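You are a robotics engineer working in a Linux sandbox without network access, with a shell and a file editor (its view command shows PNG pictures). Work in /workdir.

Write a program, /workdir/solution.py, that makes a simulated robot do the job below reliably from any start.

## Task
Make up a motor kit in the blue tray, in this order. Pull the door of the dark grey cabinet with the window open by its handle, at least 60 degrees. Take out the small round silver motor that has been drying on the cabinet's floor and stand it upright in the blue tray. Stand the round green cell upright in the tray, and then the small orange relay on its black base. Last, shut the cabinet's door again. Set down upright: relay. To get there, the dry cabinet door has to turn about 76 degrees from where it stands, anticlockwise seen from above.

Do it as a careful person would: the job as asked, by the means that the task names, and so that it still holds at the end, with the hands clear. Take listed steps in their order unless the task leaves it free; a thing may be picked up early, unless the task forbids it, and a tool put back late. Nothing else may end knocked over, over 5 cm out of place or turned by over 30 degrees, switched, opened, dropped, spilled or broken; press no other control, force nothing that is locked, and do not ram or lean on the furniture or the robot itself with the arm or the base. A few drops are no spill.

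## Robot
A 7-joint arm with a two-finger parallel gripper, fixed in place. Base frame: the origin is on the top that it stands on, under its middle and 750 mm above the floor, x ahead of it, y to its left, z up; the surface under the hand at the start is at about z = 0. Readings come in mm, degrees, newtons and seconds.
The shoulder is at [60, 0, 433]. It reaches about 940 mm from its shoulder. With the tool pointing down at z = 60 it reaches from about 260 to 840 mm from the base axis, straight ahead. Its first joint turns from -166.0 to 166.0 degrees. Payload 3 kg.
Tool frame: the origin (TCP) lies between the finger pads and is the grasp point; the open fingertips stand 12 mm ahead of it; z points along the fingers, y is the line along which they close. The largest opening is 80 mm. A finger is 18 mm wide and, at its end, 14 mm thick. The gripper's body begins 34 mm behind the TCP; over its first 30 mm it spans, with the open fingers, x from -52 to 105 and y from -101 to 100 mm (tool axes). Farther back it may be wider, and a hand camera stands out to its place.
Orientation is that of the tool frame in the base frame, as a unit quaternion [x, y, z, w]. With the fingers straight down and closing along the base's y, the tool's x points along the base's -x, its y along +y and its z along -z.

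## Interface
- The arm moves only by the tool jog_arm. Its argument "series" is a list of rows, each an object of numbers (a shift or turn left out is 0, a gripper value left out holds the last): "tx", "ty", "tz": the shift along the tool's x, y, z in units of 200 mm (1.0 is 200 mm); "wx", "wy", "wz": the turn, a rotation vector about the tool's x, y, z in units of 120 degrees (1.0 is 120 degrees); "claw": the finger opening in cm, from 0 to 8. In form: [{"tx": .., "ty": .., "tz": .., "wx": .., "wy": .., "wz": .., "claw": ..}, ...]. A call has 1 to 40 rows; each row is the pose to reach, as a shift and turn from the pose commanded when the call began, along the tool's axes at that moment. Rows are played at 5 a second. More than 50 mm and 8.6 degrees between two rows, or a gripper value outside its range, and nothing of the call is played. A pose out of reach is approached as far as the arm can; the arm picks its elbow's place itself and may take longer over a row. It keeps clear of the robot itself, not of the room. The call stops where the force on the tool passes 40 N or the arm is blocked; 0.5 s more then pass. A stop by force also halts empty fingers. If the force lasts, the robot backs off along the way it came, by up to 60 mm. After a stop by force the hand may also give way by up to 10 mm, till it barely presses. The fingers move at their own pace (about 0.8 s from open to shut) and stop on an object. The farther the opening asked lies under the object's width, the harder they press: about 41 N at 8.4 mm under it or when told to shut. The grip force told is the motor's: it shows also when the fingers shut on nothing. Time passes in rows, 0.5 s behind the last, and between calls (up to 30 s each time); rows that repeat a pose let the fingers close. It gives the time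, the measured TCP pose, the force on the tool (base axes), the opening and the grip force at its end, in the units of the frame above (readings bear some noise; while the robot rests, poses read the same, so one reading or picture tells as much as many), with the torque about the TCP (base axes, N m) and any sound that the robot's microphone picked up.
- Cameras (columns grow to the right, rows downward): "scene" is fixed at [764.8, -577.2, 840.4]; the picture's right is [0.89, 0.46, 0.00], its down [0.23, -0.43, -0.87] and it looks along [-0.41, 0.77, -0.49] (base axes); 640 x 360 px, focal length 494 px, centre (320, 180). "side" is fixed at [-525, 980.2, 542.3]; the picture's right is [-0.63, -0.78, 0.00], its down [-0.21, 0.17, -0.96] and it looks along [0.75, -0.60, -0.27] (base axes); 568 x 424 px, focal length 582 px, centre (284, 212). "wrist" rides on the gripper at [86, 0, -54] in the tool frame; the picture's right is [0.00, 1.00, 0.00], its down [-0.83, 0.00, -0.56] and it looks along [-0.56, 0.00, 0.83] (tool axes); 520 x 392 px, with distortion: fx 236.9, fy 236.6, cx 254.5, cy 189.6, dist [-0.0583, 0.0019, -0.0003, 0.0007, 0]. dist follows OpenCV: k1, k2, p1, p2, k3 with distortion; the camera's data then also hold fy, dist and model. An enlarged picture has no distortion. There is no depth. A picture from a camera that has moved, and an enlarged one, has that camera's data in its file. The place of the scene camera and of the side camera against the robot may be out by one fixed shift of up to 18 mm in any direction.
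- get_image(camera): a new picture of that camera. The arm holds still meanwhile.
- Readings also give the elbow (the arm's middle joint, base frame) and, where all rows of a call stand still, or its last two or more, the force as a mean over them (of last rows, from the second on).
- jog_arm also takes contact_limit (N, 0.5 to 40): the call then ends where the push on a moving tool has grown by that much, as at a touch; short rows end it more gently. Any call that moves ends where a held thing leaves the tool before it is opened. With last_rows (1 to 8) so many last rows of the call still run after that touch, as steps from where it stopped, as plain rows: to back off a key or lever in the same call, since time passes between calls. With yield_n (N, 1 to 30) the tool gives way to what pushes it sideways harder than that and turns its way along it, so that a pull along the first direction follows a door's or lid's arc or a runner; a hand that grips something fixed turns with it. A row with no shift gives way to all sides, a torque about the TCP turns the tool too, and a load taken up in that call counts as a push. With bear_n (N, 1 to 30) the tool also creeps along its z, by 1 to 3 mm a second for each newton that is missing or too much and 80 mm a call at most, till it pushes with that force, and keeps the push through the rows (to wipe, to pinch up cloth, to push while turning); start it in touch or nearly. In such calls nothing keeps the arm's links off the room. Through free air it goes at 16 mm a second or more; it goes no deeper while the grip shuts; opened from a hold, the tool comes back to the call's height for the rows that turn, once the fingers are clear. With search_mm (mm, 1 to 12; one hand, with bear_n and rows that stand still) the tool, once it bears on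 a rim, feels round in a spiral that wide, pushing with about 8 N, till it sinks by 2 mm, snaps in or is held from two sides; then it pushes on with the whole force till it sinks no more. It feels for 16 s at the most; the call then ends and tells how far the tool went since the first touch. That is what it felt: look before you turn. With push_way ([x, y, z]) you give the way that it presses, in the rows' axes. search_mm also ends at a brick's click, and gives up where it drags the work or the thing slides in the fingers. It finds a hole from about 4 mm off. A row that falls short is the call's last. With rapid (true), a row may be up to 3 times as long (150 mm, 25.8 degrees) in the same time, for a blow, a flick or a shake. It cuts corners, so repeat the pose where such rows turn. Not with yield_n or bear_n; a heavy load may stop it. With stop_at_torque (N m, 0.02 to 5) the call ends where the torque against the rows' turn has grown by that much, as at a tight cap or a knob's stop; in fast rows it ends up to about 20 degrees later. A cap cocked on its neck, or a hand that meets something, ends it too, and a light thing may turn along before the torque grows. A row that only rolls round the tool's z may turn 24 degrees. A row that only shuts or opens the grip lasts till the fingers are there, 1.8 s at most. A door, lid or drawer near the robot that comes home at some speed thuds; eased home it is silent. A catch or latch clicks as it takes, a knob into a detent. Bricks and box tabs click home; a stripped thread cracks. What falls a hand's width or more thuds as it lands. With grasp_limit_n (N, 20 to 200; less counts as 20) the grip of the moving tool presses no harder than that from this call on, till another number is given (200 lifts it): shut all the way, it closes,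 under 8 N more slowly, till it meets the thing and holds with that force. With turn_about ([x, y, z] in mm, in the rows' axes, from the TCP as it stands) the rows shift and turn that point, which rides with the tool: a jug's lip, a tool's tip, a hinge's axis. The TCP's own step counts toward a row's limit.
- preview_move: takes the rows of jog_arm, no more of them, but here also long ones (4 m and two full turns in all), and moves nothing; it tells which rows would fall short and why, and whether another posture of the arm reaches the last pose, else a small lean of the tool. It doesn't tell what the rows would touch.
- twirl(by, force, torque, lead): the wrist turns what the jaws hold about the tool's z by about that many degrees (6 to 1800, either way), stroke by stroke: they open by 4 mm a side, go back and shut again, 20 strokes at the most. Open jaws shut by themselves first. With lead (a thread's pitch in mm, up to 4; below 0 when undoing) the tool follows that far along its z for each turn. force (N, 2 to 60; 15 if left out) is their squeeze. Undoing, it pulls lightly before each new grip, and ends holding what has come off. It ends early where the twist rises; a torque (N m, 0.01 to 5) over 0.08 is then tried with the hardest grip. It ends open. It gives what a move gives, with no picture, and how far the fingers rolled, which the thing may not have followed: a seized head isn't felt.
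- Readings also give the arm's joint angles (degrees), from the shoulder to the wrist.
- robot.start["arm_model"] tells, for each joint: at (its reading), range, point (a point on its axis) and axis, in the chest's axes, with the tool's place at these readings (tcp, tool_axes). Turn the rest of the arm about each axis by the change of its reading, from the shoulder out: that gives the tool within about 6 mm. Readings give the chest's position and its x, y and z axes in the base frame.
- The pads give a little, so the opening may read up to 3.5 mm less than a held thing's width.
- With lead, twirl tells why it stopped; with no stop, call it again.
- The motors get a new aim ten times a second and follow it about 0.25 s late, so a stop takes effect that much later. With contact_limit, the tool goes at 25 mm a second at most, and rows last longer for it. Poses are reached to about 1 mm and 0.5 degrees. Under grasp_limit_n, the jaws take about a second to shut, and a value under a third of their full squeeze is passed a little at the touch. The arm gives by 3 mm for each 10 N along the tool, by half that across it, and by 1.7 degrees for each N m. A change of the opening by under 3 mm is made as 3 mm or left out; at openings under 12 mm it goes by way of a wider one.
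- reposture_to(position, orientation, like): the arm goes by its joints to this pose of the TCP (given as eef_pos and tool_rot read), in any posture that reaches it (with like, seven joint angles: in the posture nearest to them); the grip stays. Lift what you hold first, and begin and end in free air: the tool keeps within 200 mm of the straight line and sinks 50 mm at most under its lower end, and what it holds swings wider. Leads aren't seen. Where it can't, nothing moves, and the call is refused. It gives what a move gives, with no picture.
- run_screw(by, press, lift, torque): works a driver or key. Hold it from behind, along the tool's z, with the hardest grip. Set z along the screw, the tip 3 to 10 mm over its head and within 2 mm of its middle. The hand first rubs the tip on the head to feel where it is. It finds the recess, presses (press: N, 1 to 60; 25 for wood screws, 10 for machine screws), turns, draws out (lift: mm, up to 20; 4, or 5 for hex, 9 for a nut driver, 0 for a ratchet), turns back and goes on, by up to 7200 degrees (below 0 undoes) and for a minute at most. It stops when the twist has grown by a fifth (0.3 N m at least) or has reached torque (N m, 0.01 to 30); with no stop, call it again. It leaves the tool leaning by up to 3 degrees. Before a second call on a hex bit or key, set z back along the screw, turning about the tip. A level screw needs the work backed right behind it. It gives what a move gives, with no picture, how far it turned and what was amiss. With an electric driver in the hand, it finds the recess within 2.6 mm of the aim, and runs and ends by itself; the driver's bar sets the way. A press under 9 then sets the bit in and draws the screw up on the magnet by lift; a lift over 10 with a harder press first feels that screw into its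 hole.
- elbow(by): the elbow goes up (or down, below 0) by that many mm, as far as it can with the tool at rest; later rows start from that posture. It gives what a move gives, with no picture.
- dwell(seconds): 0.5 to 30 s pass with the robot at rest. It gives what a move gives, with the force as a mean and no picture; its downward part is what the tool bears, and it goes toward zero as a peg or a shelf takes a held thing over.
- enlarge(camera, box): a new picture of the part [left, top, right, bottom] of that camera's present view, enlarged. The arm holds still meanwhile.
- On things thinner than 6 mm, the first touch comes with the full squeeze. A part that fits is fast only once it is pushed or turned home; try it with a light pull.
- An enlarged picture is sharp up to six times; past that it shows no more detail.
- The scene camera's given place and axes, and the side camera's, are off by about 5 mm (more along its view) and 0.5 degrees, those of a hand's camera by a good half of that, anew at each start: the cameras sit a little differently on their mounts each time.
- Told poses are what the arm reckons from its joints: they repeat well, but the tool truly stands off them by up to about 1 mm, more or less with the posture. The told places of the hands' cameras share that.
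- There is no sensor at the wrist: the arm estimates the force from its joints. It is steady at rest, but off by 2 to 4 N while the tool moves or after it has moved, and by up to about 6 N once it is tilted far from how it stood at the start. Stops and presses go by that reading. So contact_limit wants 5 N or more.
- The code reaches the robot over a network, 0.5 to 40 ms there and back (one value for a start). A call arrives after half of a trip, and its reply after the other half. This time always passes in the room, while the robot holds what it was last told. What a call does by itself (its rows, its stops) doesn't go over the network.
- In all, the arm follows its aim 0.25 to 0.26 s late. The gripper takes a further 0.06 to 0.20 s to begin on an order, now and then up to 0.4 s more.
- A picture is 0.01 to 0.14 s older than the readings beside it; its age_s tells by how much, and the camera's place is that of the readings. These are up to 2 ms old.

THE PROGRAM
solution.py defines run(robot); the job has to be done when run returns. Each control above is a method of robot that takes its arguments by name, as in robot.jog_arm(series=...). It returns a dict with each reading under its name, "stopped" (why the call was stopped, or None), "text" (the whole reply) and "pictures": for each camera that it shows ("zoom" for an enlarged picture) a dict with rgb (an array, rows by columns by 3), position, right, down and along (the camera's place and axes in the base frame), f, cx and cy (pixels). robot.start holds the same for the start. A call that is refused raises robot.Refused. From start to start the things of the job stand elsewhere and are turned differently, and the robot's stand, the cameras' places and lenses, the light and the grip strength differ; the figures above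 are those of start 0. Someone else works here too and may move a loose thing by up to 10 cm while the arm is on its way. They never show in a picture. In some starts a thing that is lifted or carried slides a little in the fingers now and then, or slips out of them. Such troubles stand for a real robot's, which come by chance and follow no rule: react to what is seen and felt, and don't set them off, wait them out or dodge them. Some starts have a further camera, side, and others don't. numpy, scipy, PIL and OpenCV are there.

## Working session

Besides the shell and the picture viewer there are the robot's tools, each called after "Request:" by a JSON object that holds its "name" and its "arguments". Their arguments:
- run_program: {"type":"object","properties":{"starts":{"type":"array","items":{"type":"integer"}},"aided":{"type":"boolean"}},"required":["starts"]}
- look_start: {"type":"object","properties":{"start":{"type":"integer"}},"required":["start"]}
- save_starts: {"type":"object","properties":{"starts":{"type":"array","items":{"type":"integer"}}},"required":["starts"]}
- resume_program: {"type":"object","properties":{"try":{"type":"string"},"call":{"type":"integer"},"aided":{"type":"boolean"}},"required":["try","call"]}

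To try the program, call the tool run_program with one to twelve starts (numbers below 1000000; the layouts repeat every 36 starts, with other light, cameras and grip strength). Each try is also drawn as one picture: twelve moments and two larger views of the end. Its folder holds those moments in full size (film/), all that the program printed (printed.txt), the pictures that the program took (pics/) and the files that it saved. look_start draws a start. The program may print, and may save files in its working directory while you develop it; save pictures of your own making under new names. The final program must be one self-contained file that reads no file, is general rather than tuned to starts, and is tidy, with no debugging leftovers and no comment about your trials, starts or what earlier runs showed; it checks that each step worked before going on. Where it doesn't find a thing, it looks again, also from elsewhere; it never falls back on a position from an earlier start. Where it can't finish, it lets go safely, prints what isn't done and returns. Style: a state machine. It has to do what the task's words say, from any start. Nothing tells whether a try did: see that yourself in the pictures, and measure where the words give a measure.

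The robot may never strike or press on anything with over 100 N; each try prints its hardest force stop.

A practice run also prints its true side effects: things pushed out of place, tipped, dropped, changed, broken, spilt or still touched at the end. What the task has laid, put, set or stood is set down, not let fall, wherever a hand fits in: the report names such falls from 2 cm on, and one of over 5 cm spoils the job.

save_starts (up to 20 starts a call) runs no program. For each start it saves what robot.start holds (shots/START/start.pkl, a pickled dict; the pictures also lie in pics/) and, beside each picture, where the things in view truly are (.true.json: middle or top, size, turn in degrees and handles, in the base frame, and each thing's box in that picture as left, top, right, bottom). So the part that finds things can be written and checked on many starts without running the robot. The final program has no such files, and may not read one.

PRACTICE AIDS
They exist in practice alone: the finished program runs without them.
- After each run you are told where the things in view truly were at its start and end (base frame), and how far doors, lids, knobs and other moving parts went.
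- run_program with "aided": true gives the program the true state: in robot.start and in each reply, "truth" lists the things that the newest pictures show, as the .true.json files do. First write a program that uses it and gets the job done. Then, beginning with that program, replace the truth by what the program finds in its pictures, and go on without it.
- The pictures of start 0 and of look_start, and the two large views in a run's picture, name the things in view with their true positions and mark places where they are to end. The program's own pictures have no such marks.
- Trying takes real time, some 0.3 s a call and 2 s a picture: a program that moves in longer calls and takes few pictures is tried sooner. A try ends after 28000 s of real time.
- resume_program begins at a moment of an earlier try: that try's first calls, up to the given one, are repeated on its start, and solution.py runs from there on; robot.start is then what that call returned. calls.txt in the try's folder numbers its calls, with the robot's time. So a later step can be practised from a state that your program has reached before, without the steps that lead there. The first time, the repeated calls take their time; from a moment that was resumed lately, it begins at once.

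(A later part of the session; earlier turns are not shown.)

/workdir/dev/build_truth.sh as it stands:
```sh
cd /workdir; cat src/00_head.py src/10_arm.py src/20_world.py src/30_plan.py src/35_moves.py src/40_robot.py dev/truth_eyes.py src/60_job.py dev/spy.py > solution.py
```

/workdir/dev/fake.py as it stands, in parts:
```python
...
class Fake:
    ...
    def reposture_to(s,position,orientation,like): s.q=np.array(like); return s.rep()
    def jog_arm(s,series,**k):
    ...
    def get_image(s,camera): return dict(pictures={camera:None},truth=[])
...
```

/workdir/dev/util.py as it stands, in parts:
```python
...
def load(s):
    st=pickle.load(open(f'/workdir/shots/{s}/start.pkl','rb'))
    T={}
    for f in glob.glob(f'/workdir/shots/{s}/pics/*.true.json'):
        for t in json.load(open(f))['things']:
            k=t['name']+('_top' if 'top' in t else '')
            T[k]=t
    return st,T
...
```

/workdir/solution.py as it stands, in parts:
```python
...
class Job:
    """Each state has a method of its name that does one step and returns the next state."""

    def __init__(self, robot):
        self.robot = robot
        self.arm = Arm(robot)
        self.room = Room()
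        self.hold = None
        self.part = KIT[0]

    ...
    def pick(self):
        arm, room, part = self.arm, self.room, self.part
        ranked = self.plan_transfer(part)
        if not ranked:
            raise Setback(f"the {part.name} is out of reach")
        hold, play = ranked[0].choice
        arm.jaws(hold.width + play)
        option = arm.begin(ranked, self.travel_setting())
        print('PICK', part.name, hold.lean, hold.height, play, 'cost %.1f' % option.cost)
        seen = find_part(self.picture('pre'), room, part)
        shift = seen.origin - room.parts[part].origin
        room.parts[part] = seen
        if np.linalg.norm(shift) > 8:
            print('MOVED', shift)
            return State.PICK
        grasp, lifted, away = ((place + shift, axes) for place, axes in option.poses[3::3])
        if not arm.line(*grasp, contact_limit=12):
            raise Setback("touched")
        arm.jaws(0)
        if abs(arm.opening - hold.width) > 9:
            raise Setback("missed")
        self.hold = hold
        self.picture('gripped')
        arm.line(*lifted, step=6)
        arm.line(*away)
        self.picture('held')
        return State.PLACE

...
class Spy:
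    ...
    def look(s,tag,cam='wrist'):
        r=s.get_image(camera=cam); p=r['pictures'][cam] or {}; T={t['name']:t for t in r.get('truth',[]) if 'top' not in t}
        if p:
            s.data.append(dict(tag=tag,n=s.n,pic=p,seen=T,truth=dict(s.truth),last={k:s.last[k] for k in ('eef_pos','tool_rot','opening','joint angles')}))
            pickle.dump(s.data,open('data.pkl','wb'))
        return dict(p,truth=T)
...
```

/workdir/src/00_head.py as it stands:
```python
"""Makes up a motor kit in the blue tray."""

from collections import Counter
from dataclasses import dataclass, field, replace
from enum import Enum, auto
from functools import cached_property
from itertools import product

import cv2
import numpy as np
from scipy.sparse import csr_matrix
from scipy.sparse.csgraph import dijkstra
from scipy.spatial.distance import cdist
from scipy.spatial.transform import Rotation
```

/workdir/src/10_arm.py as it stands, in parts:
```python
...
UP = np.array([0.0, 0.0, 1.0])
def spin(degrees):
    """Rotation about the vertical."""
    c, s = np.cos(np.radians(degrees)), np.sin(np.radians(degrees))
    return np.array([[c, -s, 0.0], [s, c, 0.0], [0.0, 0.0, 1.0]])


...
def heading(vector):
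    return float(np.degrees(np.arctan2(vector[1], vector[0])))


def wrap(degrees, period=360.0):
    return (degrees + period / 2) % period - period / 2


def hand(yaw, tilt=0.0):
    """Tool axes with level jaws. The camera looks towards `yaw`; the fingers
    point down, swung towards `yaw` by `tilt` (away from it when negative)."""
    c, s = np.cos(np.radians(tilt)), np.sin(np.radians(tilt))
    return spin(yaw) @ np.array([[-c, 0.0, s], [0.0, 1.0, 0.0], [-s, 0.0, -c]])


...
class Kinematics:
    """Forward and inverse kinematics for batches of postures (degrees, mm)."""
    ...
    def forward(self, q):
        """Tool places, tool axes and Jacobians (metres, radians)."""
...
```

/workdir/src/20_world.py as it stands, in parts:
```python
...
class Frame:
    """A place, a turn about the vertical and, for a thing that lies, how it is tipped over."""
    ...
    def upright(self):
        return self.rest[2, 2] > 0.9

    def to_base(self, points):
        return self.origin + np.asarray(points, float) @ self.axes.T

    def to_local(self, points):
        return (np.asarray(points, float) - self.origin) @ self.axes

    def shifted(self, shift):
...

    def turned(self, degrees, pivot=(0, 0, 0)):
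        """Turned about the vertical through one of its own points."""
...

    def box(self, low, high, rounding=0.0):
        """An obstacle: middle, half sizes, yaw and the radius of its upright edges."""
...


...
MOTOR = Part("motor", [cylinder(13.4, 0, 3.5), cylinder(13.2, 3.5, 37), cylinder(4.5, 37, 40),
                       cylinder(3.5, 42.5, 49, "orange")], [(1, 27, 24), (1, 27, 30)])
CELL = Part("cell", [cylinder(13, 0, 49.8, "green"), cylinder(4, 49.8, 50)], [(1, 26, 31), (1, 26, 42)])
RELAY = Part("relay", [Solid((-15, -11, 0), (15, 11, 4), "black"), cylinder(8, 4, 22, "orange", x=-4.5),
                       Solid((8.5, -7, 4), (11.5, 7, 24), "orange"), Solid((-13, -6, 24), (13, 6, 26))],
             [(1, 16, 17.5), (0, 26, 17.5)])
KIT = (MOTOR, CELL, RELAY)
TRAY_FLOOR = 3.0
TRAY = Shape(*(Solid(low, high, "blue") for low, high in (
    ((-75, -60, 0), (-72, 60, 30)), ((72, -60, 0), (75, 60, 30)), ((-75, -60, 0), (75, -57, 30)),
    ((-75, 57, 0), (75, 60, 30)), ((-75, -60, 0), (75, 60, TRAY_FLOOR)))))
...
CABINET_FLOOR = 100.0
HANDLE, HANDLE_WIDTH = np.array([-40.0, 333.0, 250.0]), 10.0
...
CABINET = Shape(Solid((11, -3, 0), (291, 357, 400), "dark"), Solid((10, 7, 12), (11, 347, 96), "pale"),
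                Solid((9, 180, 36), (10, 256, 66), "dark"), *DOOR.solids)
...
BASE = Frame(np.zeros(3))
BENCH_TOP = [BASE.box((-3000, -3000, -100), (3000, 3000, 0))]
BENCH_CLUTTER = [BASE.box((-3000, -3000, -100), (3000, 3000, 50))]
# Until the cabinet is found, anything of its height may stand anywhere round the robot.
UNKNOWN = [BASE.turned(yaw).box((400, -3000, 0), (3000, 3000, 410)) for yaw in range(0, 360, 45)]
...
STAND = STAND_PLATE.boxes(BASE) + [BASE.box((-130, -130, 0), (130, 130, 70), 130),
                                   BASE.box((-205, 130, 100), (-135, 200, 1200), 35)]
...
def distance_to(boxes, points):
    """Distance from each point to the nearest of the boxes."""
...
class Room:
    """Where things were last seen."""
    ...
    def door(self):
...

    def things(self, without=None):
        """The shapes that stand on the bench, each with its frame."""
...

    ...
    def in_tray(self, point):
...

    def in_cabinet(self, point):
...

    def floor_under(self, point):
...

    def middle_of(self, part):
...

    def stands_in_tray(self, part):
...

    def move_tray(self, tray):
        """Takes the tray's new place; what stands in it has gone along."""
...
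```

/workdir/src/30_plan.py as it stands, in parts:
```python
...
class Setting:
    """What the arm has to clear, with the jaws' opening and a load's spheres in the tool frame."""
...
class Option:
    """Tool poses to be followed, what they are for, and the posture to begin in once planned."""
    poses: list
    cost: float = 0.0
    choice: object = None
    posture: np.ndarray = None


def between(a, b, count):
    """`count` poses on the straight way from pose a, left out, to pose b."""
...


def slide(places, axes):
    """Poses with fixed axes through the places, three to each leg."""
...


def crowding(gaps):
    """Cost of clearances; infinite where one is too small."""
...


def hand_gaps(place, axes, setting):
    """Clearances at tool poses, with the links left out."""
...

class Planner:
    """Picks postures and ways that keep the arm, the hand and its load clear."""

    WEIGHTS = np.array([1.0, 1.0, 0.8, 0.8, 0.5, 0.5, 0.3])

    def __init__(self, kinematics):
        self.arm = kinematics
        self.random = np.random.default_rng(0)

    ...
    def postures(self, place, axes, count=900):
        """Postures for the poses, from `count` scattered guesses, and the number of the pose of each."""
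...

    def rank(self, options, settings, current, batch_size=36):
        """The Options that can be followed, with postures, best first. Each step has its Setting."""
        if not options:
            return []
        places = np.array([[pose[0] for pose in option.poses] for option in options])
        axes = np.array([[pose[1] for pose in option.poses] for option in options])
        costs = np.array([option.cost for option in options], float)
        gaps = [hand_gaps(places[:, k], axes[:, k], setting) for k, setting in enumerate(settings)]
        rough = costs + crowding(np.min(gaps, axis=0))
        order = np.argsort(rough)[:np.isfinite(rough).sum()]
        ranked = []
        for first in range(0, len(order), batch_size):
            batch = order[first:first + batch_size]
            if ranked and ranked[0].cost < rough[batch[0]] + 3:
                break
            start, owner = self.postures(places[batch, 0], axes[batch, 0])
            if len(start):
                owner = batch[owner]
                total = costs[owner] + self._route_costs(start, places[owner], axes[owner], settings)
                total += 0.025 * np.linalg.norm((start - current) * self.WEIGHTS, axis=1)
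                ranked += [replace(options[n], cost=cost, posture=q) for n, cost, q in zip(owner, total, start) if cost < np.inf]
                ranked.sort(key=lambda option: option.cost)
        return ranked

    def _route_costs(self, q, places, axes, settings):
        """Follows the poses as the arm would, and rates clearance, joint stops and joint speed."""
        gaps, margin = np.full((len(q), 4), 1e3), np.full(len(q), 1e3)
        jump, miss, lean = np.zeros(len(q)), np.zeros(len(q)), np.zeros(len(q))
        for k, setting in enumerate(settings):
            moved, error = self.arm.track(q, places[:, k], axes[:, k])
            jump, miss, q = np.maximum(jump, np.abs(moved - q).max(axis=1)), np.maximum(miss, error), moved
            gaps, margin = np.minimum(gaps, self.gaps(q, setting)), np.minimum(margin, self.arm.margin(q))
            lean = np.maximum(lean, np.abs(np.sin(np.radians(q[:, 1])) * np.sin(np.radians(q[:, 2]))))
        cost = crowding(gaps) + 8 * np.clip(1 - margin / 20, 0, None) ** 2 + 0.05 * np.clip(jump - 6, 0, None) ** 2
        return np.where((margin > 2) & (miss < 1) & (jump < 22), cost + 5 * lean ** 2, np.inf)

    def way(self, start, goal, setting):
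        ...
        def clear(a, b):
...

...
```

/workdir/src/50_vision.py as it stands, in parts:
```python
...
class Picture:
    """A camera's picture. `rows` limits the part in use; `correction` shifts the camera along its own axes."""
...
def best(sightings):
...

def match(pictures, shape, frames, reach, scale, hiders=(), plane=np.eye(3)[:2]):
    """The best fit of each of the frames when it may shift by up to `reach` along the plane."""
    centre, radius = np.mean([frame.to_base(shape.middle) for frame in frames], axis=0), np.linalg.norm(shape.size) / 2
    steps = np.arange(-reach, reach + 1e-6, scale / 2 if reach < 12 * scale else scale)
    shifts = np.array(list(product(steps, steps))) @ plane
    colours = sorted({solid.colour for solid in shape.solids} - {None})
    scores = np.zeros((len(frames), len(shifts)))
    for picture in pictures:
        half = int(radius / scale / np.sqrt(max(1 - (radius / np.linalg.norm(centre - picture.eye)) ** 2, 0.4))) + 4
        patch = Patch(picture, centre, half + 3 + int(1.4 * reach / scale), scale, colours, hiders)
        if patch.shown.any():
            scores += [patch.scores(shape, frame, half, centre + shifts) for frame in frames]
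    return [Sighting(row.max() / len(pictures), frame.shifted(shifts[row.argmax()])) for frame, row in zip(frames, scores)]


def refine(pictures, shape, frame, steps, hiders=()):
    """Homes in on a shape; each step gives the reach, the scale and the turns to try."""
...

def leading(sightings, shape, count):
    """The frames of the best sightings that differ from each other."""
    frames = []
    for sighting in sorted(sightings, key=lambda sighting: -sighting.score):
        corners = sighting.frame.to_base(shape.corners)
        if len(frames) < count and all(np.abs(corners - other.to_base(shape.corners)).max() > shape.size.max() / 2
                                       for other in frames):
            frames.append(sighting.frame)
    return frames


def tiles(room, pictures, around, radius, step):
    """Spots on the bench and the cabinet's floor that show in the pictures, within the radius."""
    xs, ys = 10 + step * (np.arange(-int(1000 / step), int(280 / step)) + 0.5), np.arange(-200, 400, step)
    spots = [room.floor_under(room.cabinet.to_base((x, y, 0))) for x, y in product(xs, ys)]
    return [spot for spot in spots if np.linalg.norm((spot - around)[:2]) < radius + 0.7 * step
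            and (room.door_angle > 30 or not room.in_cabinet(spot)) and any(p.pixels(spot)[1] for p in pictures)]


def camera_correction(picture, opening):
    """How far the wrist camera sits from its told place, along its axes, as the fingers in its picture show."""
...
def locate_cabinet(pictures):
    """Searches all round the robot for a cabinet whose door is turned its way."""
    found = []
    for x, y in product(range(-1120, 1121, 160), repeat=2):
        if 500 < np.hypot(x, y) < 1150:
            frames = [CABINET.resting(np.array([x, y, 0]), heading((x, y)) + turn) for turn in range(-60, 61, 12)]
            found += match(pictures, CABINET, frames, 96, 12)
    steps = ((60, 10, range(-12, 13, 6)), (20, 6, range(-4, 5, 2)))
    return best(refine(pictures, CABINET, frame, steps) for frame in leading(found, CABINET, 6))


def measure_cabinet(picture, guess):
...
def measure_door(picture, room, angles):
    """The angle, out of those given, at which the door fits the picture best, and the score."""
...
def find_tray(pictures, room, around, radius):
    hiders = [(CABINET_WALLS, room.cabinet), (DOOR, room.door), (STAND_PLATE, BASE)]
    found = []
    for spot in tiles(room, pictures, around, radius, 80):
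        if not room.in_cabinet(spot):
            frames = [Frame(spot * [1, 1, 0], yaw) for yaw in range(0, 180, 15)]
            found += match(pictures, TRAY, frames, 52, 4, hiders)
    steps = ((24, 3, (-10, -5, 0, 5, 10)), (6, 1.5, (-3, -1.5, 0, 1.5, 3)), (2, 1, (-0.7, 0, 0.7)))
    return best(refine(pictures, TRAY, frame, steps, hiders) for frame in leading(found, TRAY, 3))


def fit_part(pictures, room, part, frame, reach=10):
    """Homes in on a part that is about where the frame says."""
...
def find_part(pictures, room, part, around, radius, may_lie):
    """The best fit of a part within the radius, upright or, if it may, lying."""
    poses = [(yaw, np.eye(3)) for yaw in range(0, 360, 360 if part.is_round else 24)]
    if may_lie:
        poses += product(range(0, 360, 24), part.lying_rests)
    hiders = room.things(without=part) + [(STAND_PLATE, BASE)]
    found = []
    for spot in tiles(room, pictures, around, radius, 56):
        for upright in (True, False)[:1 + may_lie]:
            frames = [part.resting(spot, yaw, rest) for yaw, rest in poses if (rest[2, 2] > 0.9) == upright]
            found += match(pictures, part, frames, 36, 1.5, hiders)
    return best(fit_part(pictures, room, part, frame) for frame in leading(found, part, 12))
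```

```bash
cd /workdir && python - <<'EOF'
p='src/30_plan.py'; s=open(p).read()
a=s.index("    def rank(self, options"); b=s.index("    def _route_costs")
s=s[:a]+'''    def rank(self, options, settings, current, onward=False):
        """The Options that can be followed, with postures, best first. Each step has its Setting.
        They begin in any posture, or `onward` from the current one."""
        options, rough = shortlist(options, settings)
        ranked, size = [], 300 if onward else 36
        for first in range(0, len(options), size):
            batch = options[first:first + size]
            if ranked and ranked[0].cost < rough[first] + 3:
                break
            places, axes = stacked(batch)
            if onward:
                start, owner = np.tile(current, (len(batch), 1)), np.arange(len(batch))
            else:
                start, owner = self.postures(places[:, 0], axes[:, 0])
            if len(start):
                costs, end = self._route_costs(start, places[owner], axes[owner], settings)
                costs += 0.025 * np.linalg.norm((start - current) * self.WEIGHTS, axis=1)
                ranked += [replace(batch[n], cost=batch[n].cost + cost, posture=q, last_posture=last)
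                           for n, cost, q, last in zip(owner, costs, start, end) if cost < np.inf]
                ranked.sort(key=lambda option: option.cost)
        return ranked

'''+s[b:]
s=s.replace('''cost + 5 * lean ** 2, np.inf)
''','''cost + 5 * lean ** 2, np.inf), q
''').replace('''"""Follows the poses as the arm would, and rates clearance, joint stops and joint speed."""''','''"""Follows the poses as the arm would: the cost of clearance, joint stops and joint speed, and the last posture."""''')
s=s.replace('''    """Tool poses to be followed, what they are for, and the posture to begin in once planned."""''','''    """Tool poses to be followed, what they are for and, once planned, the postures at their ends."""''').replace('''    posture: np.ndarray = None
''','''    posture: np.ndarray = None
    last_posture: np.ndarray = None
''')
s=s.replace('''class Planner:''','''def stacked(options):
    """The places and the axes of all the Options' poses, as two arrays."""
    return (np.array([[pose[k] for pose in option.poses] for option in options]) for k in (0, 1))


def shortlist(options, settings):
    """The Options that leave room for the hand, cheapest first, and their costs with that room counted in."""
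    if not options:
        return [], []
    places, axes = stacked(options)
    gaps = [hand_gaps(places[:, k], axes[:, k], setting) for k, setting in enumerate(settings)]
    costs = [option.cost for option in options] + crowding(np.min(gaps, axis=0))
    order = np.argsort(costs)[:np.isfinite(costs).sum()]
    return [options[n] for n in order], costs[order]


def distinct(ranked, count):
    """The first of the ranked Options whose postures differ from each other."""
    kept = []
    for option in ranked:
        if len(kept) < count and all(np.abs(option.posture - other.posture).max() > 25 for other in kept):
            kept.append(option)
    return kept


class Planner:''')
open(p,'w').write(s)
p='src/20_world.py'; s=open(p).read()
s=s.replace('''BENCH_TOP = [BASE.box((-3000, -3000, -100), (3000, 3000, 0))]
BENCH_CLUTTER = [BASE.box((-3000, -3000, -100), (3000, 3000, 50))]
''','''# The bench itself, with the flat things that lie on it, and with small things that may stand on it.
BENCH_TOP, BENCH_FLATS, BENCH_CLUTTER = ([BASE.box((-3000, -3000, -100), (3000, 3000, z))] for z in (0, 20, 50))
''')
open(p,'w').write(s)
EOF
cat > src/35_moves.py <<'EOF'
# --------------------------------------------------------------------------
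# The moves of the job, each as Options with their Settings
# --------------------------------------------------------------------------

CAMERA_PLACE = np.array([86.0, 0.0, -54.0])
CAMERA_PITCH = 34.0
# The rows of the wrist picture that the fingers leave free, and how far their middle lies off the camera's axis.
FREE_ROWS, FREE_ROWS_OFFSET = 250, 12.0
HANDLE_OPENING = 32.0
PICK_PLAYS, RELEASE_PLAY = (24.0, 16.0), 14.0
LOWEST_TCP = 17.0
HOVER = 42.0
LEANS = (0, -10, 10, -20, 20, -30, 30, -40, 38, -50, 45, -60, 60, -66, -75, 75, -90, 90, -105, 105)
SLOTS = [np.array([x, y, TRAY_FLOOR]) for x in (-46, -23, 0, 23, 46) for y in (-30, 0, 30)]
# Spots on the bare strip of bench in front of the cabinet, in its frame.
BENCH_SPOTS = [np.array([x, y, 0.0]) for x in range(-440, -90, 70) for y in (160, 225, 290)]


@dataclass
class Hold:
    """How a part sits in the hand: the axis that the jaws close along, its width there, and the
    hand's height over its foot and tilt when it is upright."""
    part: Part
    side: int
    width: float
    height: float
    lean: float

    @property
    def cost(self):
        return abs(self.lean) / 6 + (self.height - self.part.grips[0][2]) / 2 + 8 * (self.side == 0)

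    @property
    def turn(self):
        return 90 * (self.side == 0)

    def in_hand(self, points):
        return (points - self.height * UP) @ hand(self.turn, self.lean)

    def pose_for(self, spot, yaw, tip=0.0):
        """The tool's pose when the part rests on the spot, tipped by so many degrees to spare the hand its lean."""
        axes = hand(yaw, self.lean - np.copysign(tip, self.lean))
        return spot + max(LOWEST_TCP, -(self.in_hand(self.part.corners) @ axes[2]).min()) * UP, axes

    def spheres(self, sag=0.0):
        heights = np.linspace(12 - sag, self.part.size[2] - 10, 4)
        return np.column_stack([self.in_hand(heights[:, None] * UP), np.full(4, self.part.size[0] / 2 + 1)])


def holds(part):
    """The ways to hold a part, the plainest first."""
    return sorted((Hold(part, *grip, lean) for grip in part.grips for lean in LEANS), key=lambda hold: hold.cost)


def views(room, target, yaws, pitches, distances, setting):
    """Poses that show the target in the wrist picture; earlier values are preferred."""
    hiders = STAND + [box for shape, frame in room.things() if shape not in KIT for box in shape.boxes(frame)]
    options = []
    for (i, yaw), (j, pitch), (k, distance) in product(enumerate(yaws), enumerate(pitches), enumerate(distances)):
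        eye = target - distance * hand(yaw, pitch)[:, 2]
        axes = hand(yaw, pitch + FREE_ROWS_OFFSET - CAMERA_PITCH)
        hidden = distance_to(hiders, np.linspace(eye, target, 60)[:-12]).min() < 5
        options.append(Option([(eye - axes @ CAMERA_PLACE, axes)], 0.5 * i + 2 * j + 2 * k + 30 * hidden))
    return options, [setting]


def retreats(pose, setting):
    """A hand's width away from where the tool is: back, up, or in between."""
    place, axes = pose
    back, level = -axes[:, 2], -axes[:, 2] * [1, 1, 0]
    ways = [length * way / np.linalg.norm(way) for length in (60, 30) for way in (back, back + UP, UP, level + 0.2 * UP)]
    return [Option([(place + way / 2, axes), (place + way, axes)], n) for n, way in enumerate(ways)], [setting] * 2


def handle_pose(door, tilt, rise, lead):
    return door.to_base(HANDLE + rise * UP), hand(door.yaw + lead, tilt)


def swings(room, goal):
    """Onto the door's handle, round the hinge to the goal angle, and off again."""
    angles = np.linspace(room.door_angle, goal, 21)
    options = []
    for (tilt, rise), lead in product(((35, 40), (45, 20), (45, 0), (52, -20), (55, 10)), (0, 8, 15, 20, 25)):
        arc = [handle_pose(room.cabinet.turned(angle), tilt, rise, lead) for angle in angles]
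        onto, off = ([(place - back * axes[:, 2], axes) for back in (22, 45)] for place, axes in (arc[0], arc[-1]))
        options.append(Option(onto[::-1] + arc + off, choice=(tilt, rise, lead)))
    steps = np.r_[angles[0], angles[0], angles, goal, goal]
    return options, [Setting(replace(room, door_angle=angle).boxes() + BENCH_TOP, HANDLE_OPENING) for angle in steps]


def picks(room, hold, play):
    """Onto a part with the jaws `play` mm wider than it, up a little and away with it."""
    part, frame = hold.part, room.parts[hold.part]
    place = frame.to_base(hold.height * UP)
    place[2] = max(place[2], room.floor_under(place)[2] + LOWEST_TCP)
    lifted = place + 12 * UP
    options = []
    for turn in range(0, 360, 10):
        axes = frame.axes @ hand(turn, hold.lean)
        askew = 0 if part.is_round else abs(wrap(turn - hold.turn, 180))
        if askew > 30 or abs(axes[2, 1]) > 0.1 or axes[2, 2] > -0.4:
            continue
        if room.in_cabinet(place):
            away = lifted - (room.cabinet.to_local(place)[0] + 45) * room.cabinet.axes[:, 0]
        else:
            away = lifted + 15 * UP - 20 * axes[:, 2]
        cost = hold.cost + askew / 4 + (PICK_PLAYS[0] - play)
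        options.append(Option(slide([place - 70 * axes[:, 2], place, lifted, away], axes), cost, (hold, play)))
    boxes = room.boxes(without=part) + BENCH_TOP
    return options, [Setting(boxes, hold.width + play)] * 4 + [Setting(boxes, hold.width)] * 6


def placings(room, hold, spots, costs, tip=0.0):
    """Down onto one of the spots, and back with the jaws opened."""
    options = []
    for (spot, cost), yaw in product(zip(spots, costs), range(0, 360, 15)):
        place, axes = hold.pose_for(spot, room.tray.yaw + yaw, tip)
        options.append(Option(slide([place + HOVER * UP, place, place + 30 * UP - 40 * axes[:, 2]], axes), cost, spot))
    boxes = room.boxes(without=hold.part)
    down, back = Setting(boxes, hold.width, hold.spheres()), Setting(boxes + BENCH_TOP, hold.width + RELEASE_PLAY)
    return options, [down] * 3 + [replace(back, boxes=boxes, load=down.load)] + [back] * 3, 


def into_tray(room, hold):
    """Placings in the tray, weighed by how little room they leave for the relay's low grip."""
    spots = room.tray.to_base(SLOTS)
    costs = np.zeros(len(spots))
    if hold.part is not RELAY and not room.stands_in_tray(RELAY):
        low = holds(RELAY)[0]
        poses = [low.pose_for(spot, room.tray.yaw + yaw) for spot in spots for yaw in range(0, 360, 15)]
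        place, axes = (np.array(column) for column in zip(*poses))
        setting = Setting(room.boxes(without=hold.part), low.width + RELEASE_PLAY, low.spheres())
        gaps = hand_gaps(place, axes, setting)
        for n, spot in enumerate(spots):
            taken = hand_gaps(place, axes, replace(setting, boxes=hold.part.boxes(Frame(spot))))
            costs[n] = -4 * np.log(1e-4 + np.exp(-crowding(np.minimum(gaps, taken)) / 3).sum())
    return placings(room, hold, spots, costs - costs.min())


def onto_bench(room, hold, tip):
    """Placings on the bench, the further from other things the better."""
    spots = [spot for spot in room.cabinet.to_base(BENCH_SPOTS) if not room.in_tray(spot)]
    clearance = distance_to(room.boxes(without=hold.part), spots + 25 * UP)
    return placings(room, hold, spots, np.clip(130 - clearance, 0, None) / 10, tip)


def stood_on_bench(room, hold):
    """A squat part may be set on the edge of its foot, from where it settles upright."""
    return onto_bench(room, hold, 0 if hold.part.is_round or abs(hold.lean) < 35 else 20)


def laid_on_bench(room, hold):
    return onto_bench(room, hold, 90)


def carries(room, hold, start, destination):
    """From the start pose to the likeliest of the destination's placings, low over the bench where there is room."""
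    options, settings = destination(room, hold)
    for option in options:
        option.cost += np.degrees(Rotation.from_matrix(start[1].T @ option.poses[0][1]).magnitude()) / 30
    ways = []
    for placing in shortlist(options, settings)[0][:60]:
        hover = placing.poses[0]
        across = spin(heading(hover[0] - start[0]))[:, 1]
        turning = [axes for _, axes in between(start, hover, 18)]
        for rise, aside in product((0, 30, 70), (0, 70, -70, 160, -160)):
            first, last = (np.r_[place[:2], hover[0][2] + rise] for place, _ in (start, hover))
            bend = (first + last) / 2 + aside * across
            level = [*np.linspace(first, bend, 10)[1:], *np.linspace(bend, last, 10)[1:]]
            poses = [(first, start[1]), *zip(level, turning), *placing.poses]
            ways.append(Option(poses, placing.cost + rise / 10 + abs(aside) / 70, placing.choice))
    aloft = Setting(room.boxes(without=hold.part) + BENCH_FLATS, hold.width, hold.spheres(sag=5))
    return ways, [aloft] * 19 + settings


EOF
python - <<'EOF'
p='/workdir/src/35_moves.py'; s=open(p).read()
s=s.replace('''        options.append(Option(slide([place + HOVER * UP, place, place + 30 * UP - 40 * axes[:, 2]], axes), cost, spot))
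    boxes = room.boxes(without=hold.part)
    down, back = Setting(boxes, hold.width, hold.spheres()), Setting(boxes + BENCH_TOP, hold.width + RELEASE_PLAY)
    return options, [down] * 3 + [replace(back, boxes=boxes, load=down.load)] + [back] * 3, 
''','''        poses = slide([place + HOVER * UP, place, place, place + 30 * UP - 40 * axes[:, 2]], axes)
        options.append(Option(poses[:5] + poses[7:], cost, spot))
    boxes = room.boxes(without=hold.part)
    down, back = Setting(boxes, hold.width, hold.spheres()), Setting(boxes + BENCH_TOP, hold.width + RELEASE_PLAY)
    return options, [down] * 4 + [back] * 4
''')
s=s.replace('''        poses = slide([place + HOVER * UP, place, place, place + 30 * UP - 40 * axes[:, 2]], axes)
        options.append(Option(poses[:5] + poses[7:], cost, spot))
''','''        down, back = slide([place + HOVER * UP, place], axes), slide([place, place + 30 * UP - 40 * axes[:, 2]], axes)
        options.append(Option(down + back, cost, spot))
''').replace('''    down, back = Setting(boxes, hold.width, hold.spheres()), Setting(boxes + BENCH_TOP, hold.width + RELEASE_PLAY)
    return options, [down] * 4 + [back] * 4
''','''    loaded, empty = Setting(boxes, hold.width, hold.spheres()), Setting(boxes + BENCH_TOP, hold.width + RELEASE_PLAY)
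    return options, [loaded] * 4 + [empty] * 4
''')
open(p,'w').write(s)
EOF
cat > src/40_robot.py <<'EOF'
# --------------------------------------------------------------------------
# Driving the robot
# --------------------------------------------------------------------------

class Setback(Exception):
    """A step did not work out."""


class Arm:
    """The robot's controls, in poses of the base frame."""

    def __init__(self, robot):
        self.robot = robot
        self.kinematics = Kinematics(robot.start)
        self.planner = Planner(self.kinematics)
        self.held_width = None
        self._note(robot.start)

    def _note(self, reply):
        self.place = np.array(reply["eef_pos"], float)
        self.axes = Rotation.from_quat(reply["tool_rot"]).as_matrix()
        self.joints = np.array(reply["joint angles"], float)
        self.force = np.array(reply["contact_force"], float)
        self.opening = reply["opening"]
        self.stopped = reply.get("stopped")
        self.clicked = "click" in reply.get("text", "")
        if self.held_width and self.opening < self.held_width - 7:
            self.held_width = None
            raise Setback("what the jaws held has slipped")

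    @property
    def pose(self):
        return self.place, self.axes

    def follow(self, poses, origin=None, **options):
        """Plays poses as rows, counted from `origin` or else the measured pose. False if stopped."""
        place, axes = origin or self.pose
        rows = []
        for goal_place, goal_axes in poses:
            shift = axes.T @ (goal_place - place) / 200
            turn = Rotation.from_matrix(axes.T @ goal_axes).as_rotvec(degrees=True) / 120
            rows.append(dict(zip(("tx", "ty", "tz", "wx", "wy", "wz"), map(float, (*shift, *turn)))))
        self._note(self.robot.jog_arm(series=rows, **options))
        return not self.stopped

    def trace(self, poses, step=12.0, **options):
        """Straight from pose to pose, at most `step` mm to a row. False if stopped."""
        rows = [self.pose]
        for place, axes in poses:
            turn = np.degrees(Rotation.from_matrix(rows[-1][1].T @ axes).magnitude())
            rows += between(rows[-1], (place, axes), 1 + int(max(np.linalg.norm(place - rows[-1][0]) / step, turn / 5)))
        rows = rows[1:] + rows[-1:]
        return all(self.follow(rows[k:k + 40], **options) for k in range(0, len(rows), 40))

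    def move(self, *poses, **options):
        """Like trace, for moves that should touch nothing."""
        if not self.trace(poses, **options):
            raise Setback(f"the hand was stopped ({self.stopped})")

    def feel_down(self, place):
        """Slowly down to the place, or till something bears the hand's load. True at a touch."""
        touches = []
        while len(touches) < 5 and not self.trace([(place, self.axes)], step=1.5, contact_limit=6):
            if touches and abs(touches[-1] - self.place[2]) < 2:
                break
            touches.append(self.place[2])
            self.trace([(self.place + 3 * UP, self.axes)], step=2)
        return bool(self.stopped)

    def open(self, opening):
        self.held_width = None
        self._note(self.robot.jog_arm(series=[{"claw": float(opening) / 10}] * 2))

    def grip(self, width):
        """Shuts the jaws on a thing of that width, and watches from then on that it stays."""
        self._note(self.robot.jog_arm(series=[{"claw": 0.0}] * 2))
        if not -5 < self.opening - width < 9:
            raise Setback(f"the jaws shut to {self.opening:.0f} mm, not to {width:.0f} mm")
        self.held_width = width

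    def rank(self, options, settings, onward=False):
        return self.planner.rank(options, settings, self.joints, onward)

    def begin(self, ranked, setting):
        """Travels to the beginning of the first of the ranked Options that has a free way, and returns it."""
        for option in distinct(ranked, 4):
            way = self.planner.way(self.joints, option.posture, setting)
            if way:
                for corner in way:
                    self._travel(corner)
                return option
        raise Setback("there is no free way for the arm" if ranked else "the arm has no room there")

    def _travel(self, goal):
        """To a posture, in hops short enough to stay on the planned way, and gently with a load."""
        hop = 15 if self.held_width else 45
        count = 1 + int(np.linalg.norm((goal - self.joints) * Planner.WEIGHTS) / hop)
        for q in np.linspace(self.joints, goal, count + 1)[1:]:
            (place,), (axes,), _ = self.kinematics.forward(q)
            try:
                self._note(self.robot.reposture_to(position=place.tolist(), like=q.tolist(),
                                                   orientation=Rotation.from_matrix(axes).as_quat().tolist()))
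            except self.robot.Refused:
                self.move(*((p[0], a[0]) for p, a, _ in map(self.kinematics.forward, np.linspace(self.joints, q, 5)[1:])))
            if self.stopped or np.abs(self.joints - q).max() > 25:
                raise Setback(f"the arm did not get along its way ({self.stopped or 'it took another posture'})")


EOF
cat > src/60_job.py <<'EOF'
# --------------------------------------------------------------------------
# The job
# --------------------------------------------------------------------------

class State(Enum):
    CHOOSE = auto()
    FIND_CABINET = auto()
    SURVEY = auto()
    FIND_DOOR = auto()
    OPEN_DOOR = auto()
    LOCATE = auto()
    PICK = auto()
    CARRY = auto()
    SET_DOWN = auto()
    CHECK_KIT = auto()
    SHUT_DOOR = auto()
    RECOVER = auto()
    GIVE_UP = auto()
    END = auto()


# Scores of a fit that is worth a closer look, that is accepted, and that needs no second look.
HINT, FOUND, CERTAIN = 0.28, 0.36, 0.44
DOOR_ANGLES = (76, 84, 68, 88, 64)
OPEN_ANGLE, SHUT_ANGLE = 62.0, 1.5
# Bench places to look at, in the cabinet's frame, and from how far.
VANTAGES = (((-270, 150, 0), 450), ((-140, 240, 0), 300), ((-400, 240, 0), 300), ((-380, 10, 0), 300),
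            ((-140, 40, 0), 300), ((-600, 100, 0), 350))
MOST_SETBACKS = 8


class Job:
    """Each state has a method of its name that does one step and returns the next state."""

    def __init__(self, robot):
        self.robot = robot
        self.arm = Arm(robot)
        self.room = Room()
        self.correction = None
        self.door_is_known = self.door_was_opened = False
        self.door_goal = None
        self.part = None
        self.hold = self.destination = self.placing = None
        self.whereabouts = {}
        self.touched, self.set_in_tray, self.done, self.abandoned = set(), set(), set(), set()
        self.setbacks = Counter()

    def run(self):
        state = State.CHOOSE
        while state is not State.END:
            try:
                state = getattr(self, state.name.lower())()
            except (Setback, self.robot.Refused) as setback:
                print(f"{state.name.lower().replace('_', ' ')}: {setback}")
                state = self.after_setback(state)
        self.report()

    def after_setback(self, state):
        self.setbacks[self.part] += 1
        if state is State.GIVE_UP:
            return State.END
        if self.setbacks[self.part] > MOST_SETBACKS + 2 * (self.part is not None):
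            return State.GIVE_UP
        if state is State.RECOVER:
            return State.CHOOSE
        return State.RECOVER

    def report(self):
        undone = [f"the {part.name} does not stand in the tray" for part in KIT if part not in self.done]
        if not self.door_was_opened:
            undone.insert(0, "the door was not opened")
        elif not self.door_is_known or self.room.door_angle > SHUT_ANGLE:
            undone.append("the door is not shut")
        print("Not done: " + "; ".join(undone) + "." if undone else "The kit stands in the tray and the door is shut.")

    # ---- states ----

    def choose(self):
        """Goes on with the first thing that is still to do."""
        room = self.room
        if self.hold:
            return State.CARRY
        self.abandoned |= {part for part in KIT if self.setbacks[part] > MOST_SETBACKS}
        self.part = None
        if not room.cabinet:
            return State.FIND_CABINET
        if not self.door_is_known:
            return State.FIND_DOOR
        if not room.tray:
            return State.SURVEY
        waiting = [part for part in KIT if part not in self.done | self.abandoned]
        if not waiting:
            return State.SHUT_DOOR if room.door_angle > SHUT_ANGLE else State.END
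        if room.door_angle < OPEN_ANGLE:
            return State.OPEN_DOOR
        self.part = waiting[0]
        return State.LOCATE

    def find_cabinet(self):
        """First roughly, from the fixed cameras and from high up, then closely by its front panel."""
        pictures = [Picture(data, FREE_ROWS if camera == "wrist" else None)
                    for camera, data in self.robot.start["pictures"].items()]
        bearing = heading(locate_cabinet(pictures).frame.to_base(CABINET.middle))
        for turn in (0, 45, -45, 90, -90, 135, -135):
            target = spin(wrap(bearing + turn).clip(-150, 150)) @ [620, 0, 100]
            overview = self.view(target, heading(target) + np.array([0, 20, -20]), (35, 25, 45), (620, 680))
            pictures.append(overview)
            rough = locate_cabinet(pictures)
            if rough.frame and match([overview], CABINET, [rough.frame], 30, 6)[0].score > HINT:
                break
        else:
            raise Setback("the cabinet is not in sight")
        self.room.cabinet = rough.frame
        try:
            seen = measure_cabinet(self.view_front(), rough.frame)
        finally:
            self.room.cabinet = None
        if seen.score < HINT:
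            raise Setback("the cabinet's panel is not where it seemed to be")
        self.room.cabinet = seen.frame
        return State.CHOOSE

    def find_door(self):
        """Measures the door's angle from above; a door that seems shut is then looked at from the front."""
        room, cabinet = self.room, self.room.cabinet
        picture = self.view(cabinet.to_base((-120, 180, 300)), cabinet.yaw + np.array([0, -30, 30, -60, 60]), (30, 20), (330, 380))
        room.door_angle, score = measure_door(picture, room, np.arange(0, 93, 1.0))
        if score < HINT:
            raise Setback("the door does not show clearly")
        if room.door_angle < 6:
            room.door_angle, _ = measure_door(self.view_front(), room, np.arange(0, 8, 0.5))
        self.door_is_known = True
        return State.CHOOSE

    def survey(self):
        """Finds the tray, and the parts that stand on the bench."""
        room = self.room
        for picture, target in self.vantages():
            tray = find_tray([picture], room, target, 500)
            if tray.score > CERTAIN and not room.tray:
                room.tray = tray.frame
            for part in {CELL, RELAY} - set(room.parts):
                seen = best(find_part([picture], room, part, target, 400, False))
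                if seen.score > CERTAIN:
                    self.note(part, seen.frame)
            if room.tray and CELL in room.parts and RELAY in room.parts:
                break
        if not room.tray:
            raise Setback("the tray is not in sight")
        return State.CHOOSE

    def open_door(self):
        goal, self.door_goal = self.door_goal or self.best_door_angle(), None
        self.swing_door(goal)
        self.door_was_opened = self.door_is_known = True
        return State.CHOOSE

    def locate(self):
        """Looks for the part where it was last, then all over the bench."""
        room, part = self.room, self.part
        room.parts.pop(part, None)
        for picture, target, radius in self.searches(part):
            for seen in find_part([picture], room, part, target, radius, part in self.touched)[:3]:
                if seen.score > HINT and self.confirm(part, seen, picture):
                    if part in self.set_in_tray and room.stands_in_tray(part):
                        self.done.add(part)
                        return State.CHOOSE
                    return State.PICK
        self.touched.add(part)
        self.setbacks[part] += 2
        raise Setback(f"the {part.name} is not in sight")

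    def pick(self):
        arm, room, part = self.arm, self.room, self.part
        _, self.destination, ranked = self.plan_transfer(room, part)
        if not ranked:
            self.door_goal = self.best_door_angle()
            if abs(self.door_goal - room.door_angle) < 2:
                self.door_goal = None
                raise Setback(f"the {part.name} is out of reach")
            return State.OPEN_DOOR
        hold, play = ranked[0].choice
        arm.open(hold.width + play)
        option = arm.begin(self.by_carry(ranked), self.travel_setting())
        seen = fit_part([self.picture()], room, part, room.parts[part])
        shift = seen.frame.to_base(part.middle) - room.middle_of(part)
        if seen.score < HINT or np.linalg.norm(shift) > 9:
            raise Setback(f"the {part.name} is no longer where it was")
        grasp, lifted, away = ((place + shift, axes) for place, axes in option.poses[3::3])
        self.touched.add(part)
        self.set_in_tray.discard(part)
        arm.move(grasp, contact_limit=12)
        arm.grip(hold.width)
        self.hold = hold
        del room.parts[part]
        arm.move(lifted, away, step=8)
        return State.CARRY

    def carry(self):
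        """Takes the part to just over its place, and sees that the tray is still there."""
        arm, room, hold = self.arm, self.room, self.hold
        ranked = arm.rank(*carries(room, hold, arm.pose, self.destination), onward=True)
        if ranked:
            self.placing = ranked[0]
            arm.move(*self.placing.poses[:-7])
        else:
            self.placing = arm.begin(arm.rank(*self.destination(room, hold)), self.travel_setting())
        if self.destination is into_tray:
            seen = find_tray([self.picture()], room, room.tray.origin, 130)
            if seen.score > FOUND and np.linalg.norm(seen.frame.origin - room.tray.origin) > 15:
                room.move_tray(seen.frame)
                raise Setback("the tray has been moved")
        return State.SET_DOWN

    def set_down(self):
        arm, room, hold = self.arm, self.room, self.hold
        (place, _), away = self.placing.poses[-4], self.placing.poses[-1]
        if arm.feel_down(place - 8 * UP) and arm.place[2] > place[2] + 21:
            arm.move((place + HOVER * UP, arm.axes))
            self.look_at_tray()
            raise Setback(f"something is in the {hold.part.name}'s way down")
        arm.open(hold.width + RELEASE_PLAY)
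        self.hold = None
        self.note(hold.part, Frame(self.placing.choice))
        arm.move(away)
        if self.destination is not into_tray:
            self.setbacks[hold.part] += 1
            return State.CHOOSE
        self.set_in_tray.add(hold.part)
        return State.CHECK_KIT

    def check_kit(self):
        """Sees that each part that was set in the tray stands there."""
        room, picture = self.room, self.look_at_tray()
        self.done.clear()
        for part in self.set_in_tray & set(room.parts):
            seen = best(find_part([picture], room, part, room.middle_of(part), 10, True))
            if seen.score > FOUND:
                self.note(part, seen.frame)
                if room.stands_in_tray(part):
                    self.done.add(part)
        return State.CHOOSE

    def shut_door(self):
        self.swing_door(0.0)
        self.room.door_angle, score = measure_door(self.view_front(), self.room, np.arange(0, 12, 0.5))
        if score < HINT or self.room.door_angle > SHUT_ANGLE:
            raise Setback("the door has not stayed shut")
        self.door_is_known = True
        return State.CHECK_KIT

    def recover(self):
        """Frees the hand, unless it still has a good hold of a part, and backs away."""
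        if not (self.hold and self.arm.held_width):
            self.let_go()
            self.back_off()
        elif self.setbacks[self.part] % 3 == 0:
            self.destination = stood_on_bench
        return State.CHOOSE

    def give_up(self):
        self.let_go()
        self.back_off()
        return State.END

    # ---- the hand ----

    def let_go(self):
        """Opens the jaws; a part that is still in them is first lowered till it stands."""
        arm, hold, self.hold = self.arm, self.hold, None
        arm.held_width = None
        if hold:
            floor = self.room.floor_under(arm.place)
            self.whereabouts[hold.part] = floor + 15 * UP
            if arm.opening > 3:
                arm.feel_down(floor + LOWEST_TCP * UP)
        if 3 < arm.opening < 31:
            arm.open(arm.opening + RELEASE_PLAY)

    def back_off(self):
        boxes = self.room.boxes(without=self.part) + BENCH_TOP
        ranked = self.arm.rank(*retreats(self.arm.pose, Setting(boxes, self.arm.opening)), onward=True)
        if ranked:
            self.arm.trace(ranked[0].poses, contact_limit=15)

    def travel_setting(self):
        return Setting(self.room.boxes() + BENCH_CLUTTER, self.arm.opening, self.hold and self.hold.spheres(sag=10))

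    # ---- looking ----

    def picture(self):
        data = self.robot.get_image(camera="wrist")["pictures"]["wrist"]
        if self.correction is None:
            self.correction = camera_correction(Picture(data), self.arm.opening)
        return Picture(data, FREE_ROWS, self.correction)

    def view(self, target, yaws, pitches, distances):
        setting = self.travel_setting()
        self.arm.begin(self.arm.rank(*views(self.room, target, yaws, pitches, distances, setting)), setting)
        return self.picture()

    def view_front(self):
        cabinet = self.room.cabinet
        yaws = cabinet.yaw + np.array([0, 15, -15, 30, -30])
        return self.view(cabinet.to_base((0, 185, 80)), yaws, (55, 45, 35), (350, 400, 300))

    def view_close(self, target, yaw=None, pitches=(25, 10, 40, 55)):
        """A look at a place from near by, best along `yaw`, which else is away from the robot."""
        if self.room.in_cabinet(target):
            return self.view(target, self.room.cabinet.yaw + np.array([0, -15, 15, -30]), (50, 60, 70), (220, 270))
        turns = (0, 30, -30, 60, -60, 90, -90, 120, -120, 150, -150) if yaw is None else (0, 180, 25, -25, 155, -155, 50, -50)
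        return self.view(target, (heading(target) if yaw is None else yaw) + np.array(turns), pitches, (220, 270, 330))

    def vantages(self):
        """Pictures of the bench from one place after another, each with the point that it looks at."""
        cabinet = self.room.cabinet
        yaws = cabinet.yaw + np.array([90, -90, 70, -70, 45, -45, 0])
        for point, distance in VANTAGES:
            target = cabinet.to_base(point)
            setting = self.travel_setting()
            ranked = self.arm.rank(*views(self.room, target, yaws, (5, 20, 35), (distance, distance - 40, distance + 60), setting))
            if ranked:
                self.arm.begin(ranked, setting)
                yield self.picture(), target

    def searches(self, part):
        """Pictures to look for a part in, each with the middle and the radius of the search."""
        shelf = self.room.cabinet.to_base((70, 190, CABINET_FLOOR + 20))
        target = self.whereabouts.get(part, shelf if part is MOTOR else None)
        if target is not None:
            picture = self.view_close(target)
            yield picture, target, 170
            if not self.room.in_cabinet(target):
                yield self.view_close(target, heading(picture.axes[:, 0]), (40, 25, 10)), target, 170
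        for picture, target in self.vantages():
            yield picture, target, 350
        if part is MOTOR:
            yield self.view_close(shelf), shelf, 250

    def confirm(self, part, seen, picture):
        """Notes where the part is, if it shows plainly or a second look from another side bears it out."""
        middle = seen.frame.to_base(part.middle)
        if seen.score < CERTAIN or not seen.frame.upright or np.linalg.norm(middle - picture.eye) > 340:
            second = self.view_close(middle, heading(picture.axes[:, 0]) if seen.frame.upright else seen.frame.yaw, (40, 25, 10))
            seen = best(find_part([picture, second], self.room, part, middle, 10, part in self.touched))
        if seen.score > FOUND:
            self.note(part, seen.frame)
        return seen.score > FOUND

    def note(self, part, frame):
        self.room.parts[part] = frame
        self.whereabouts[part] = self.room.middle_of(part)

    def look_at_tray(self):
        """Finds the tray anew, looking further afield if need be, and returns a picture of it."""
        room = self.room
        picture = self.view_close(room.tray.to_base(15 * UP), pitches=(15, 30, 45))
        seen = find_tray([picture], room, room.tray.origin, 150)
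        if seen.score < FOUND:
            picture, seen = next(((picture, seen) for picture, target in self.vantages()
                                  for seen in [find_tray([picture], room, target, 500)] if seen.score > CERTAIN), (picture, None))
        if seen is None:
            raise Setback("the tray is not in sight")
        room.move_tray(seen.frame)
        return picture

    # ---- planning ----

    def plan_transfer(self, room, part):
        """The cost, the destination and the ranked picks for the hold that suits both picking and placing.
        A part that can't go straight into the tray is first put on the bench, to be taken anew."""
        planner, picked = self.arm.planner, {}
        detours = (stood_on_bench,) if room.parts[part].upright else (stood_on_bench, laid_on_bench)
        for detour, destination in enumerate((into_tray, *detours)):
            lowest, chosen = np.inf, None
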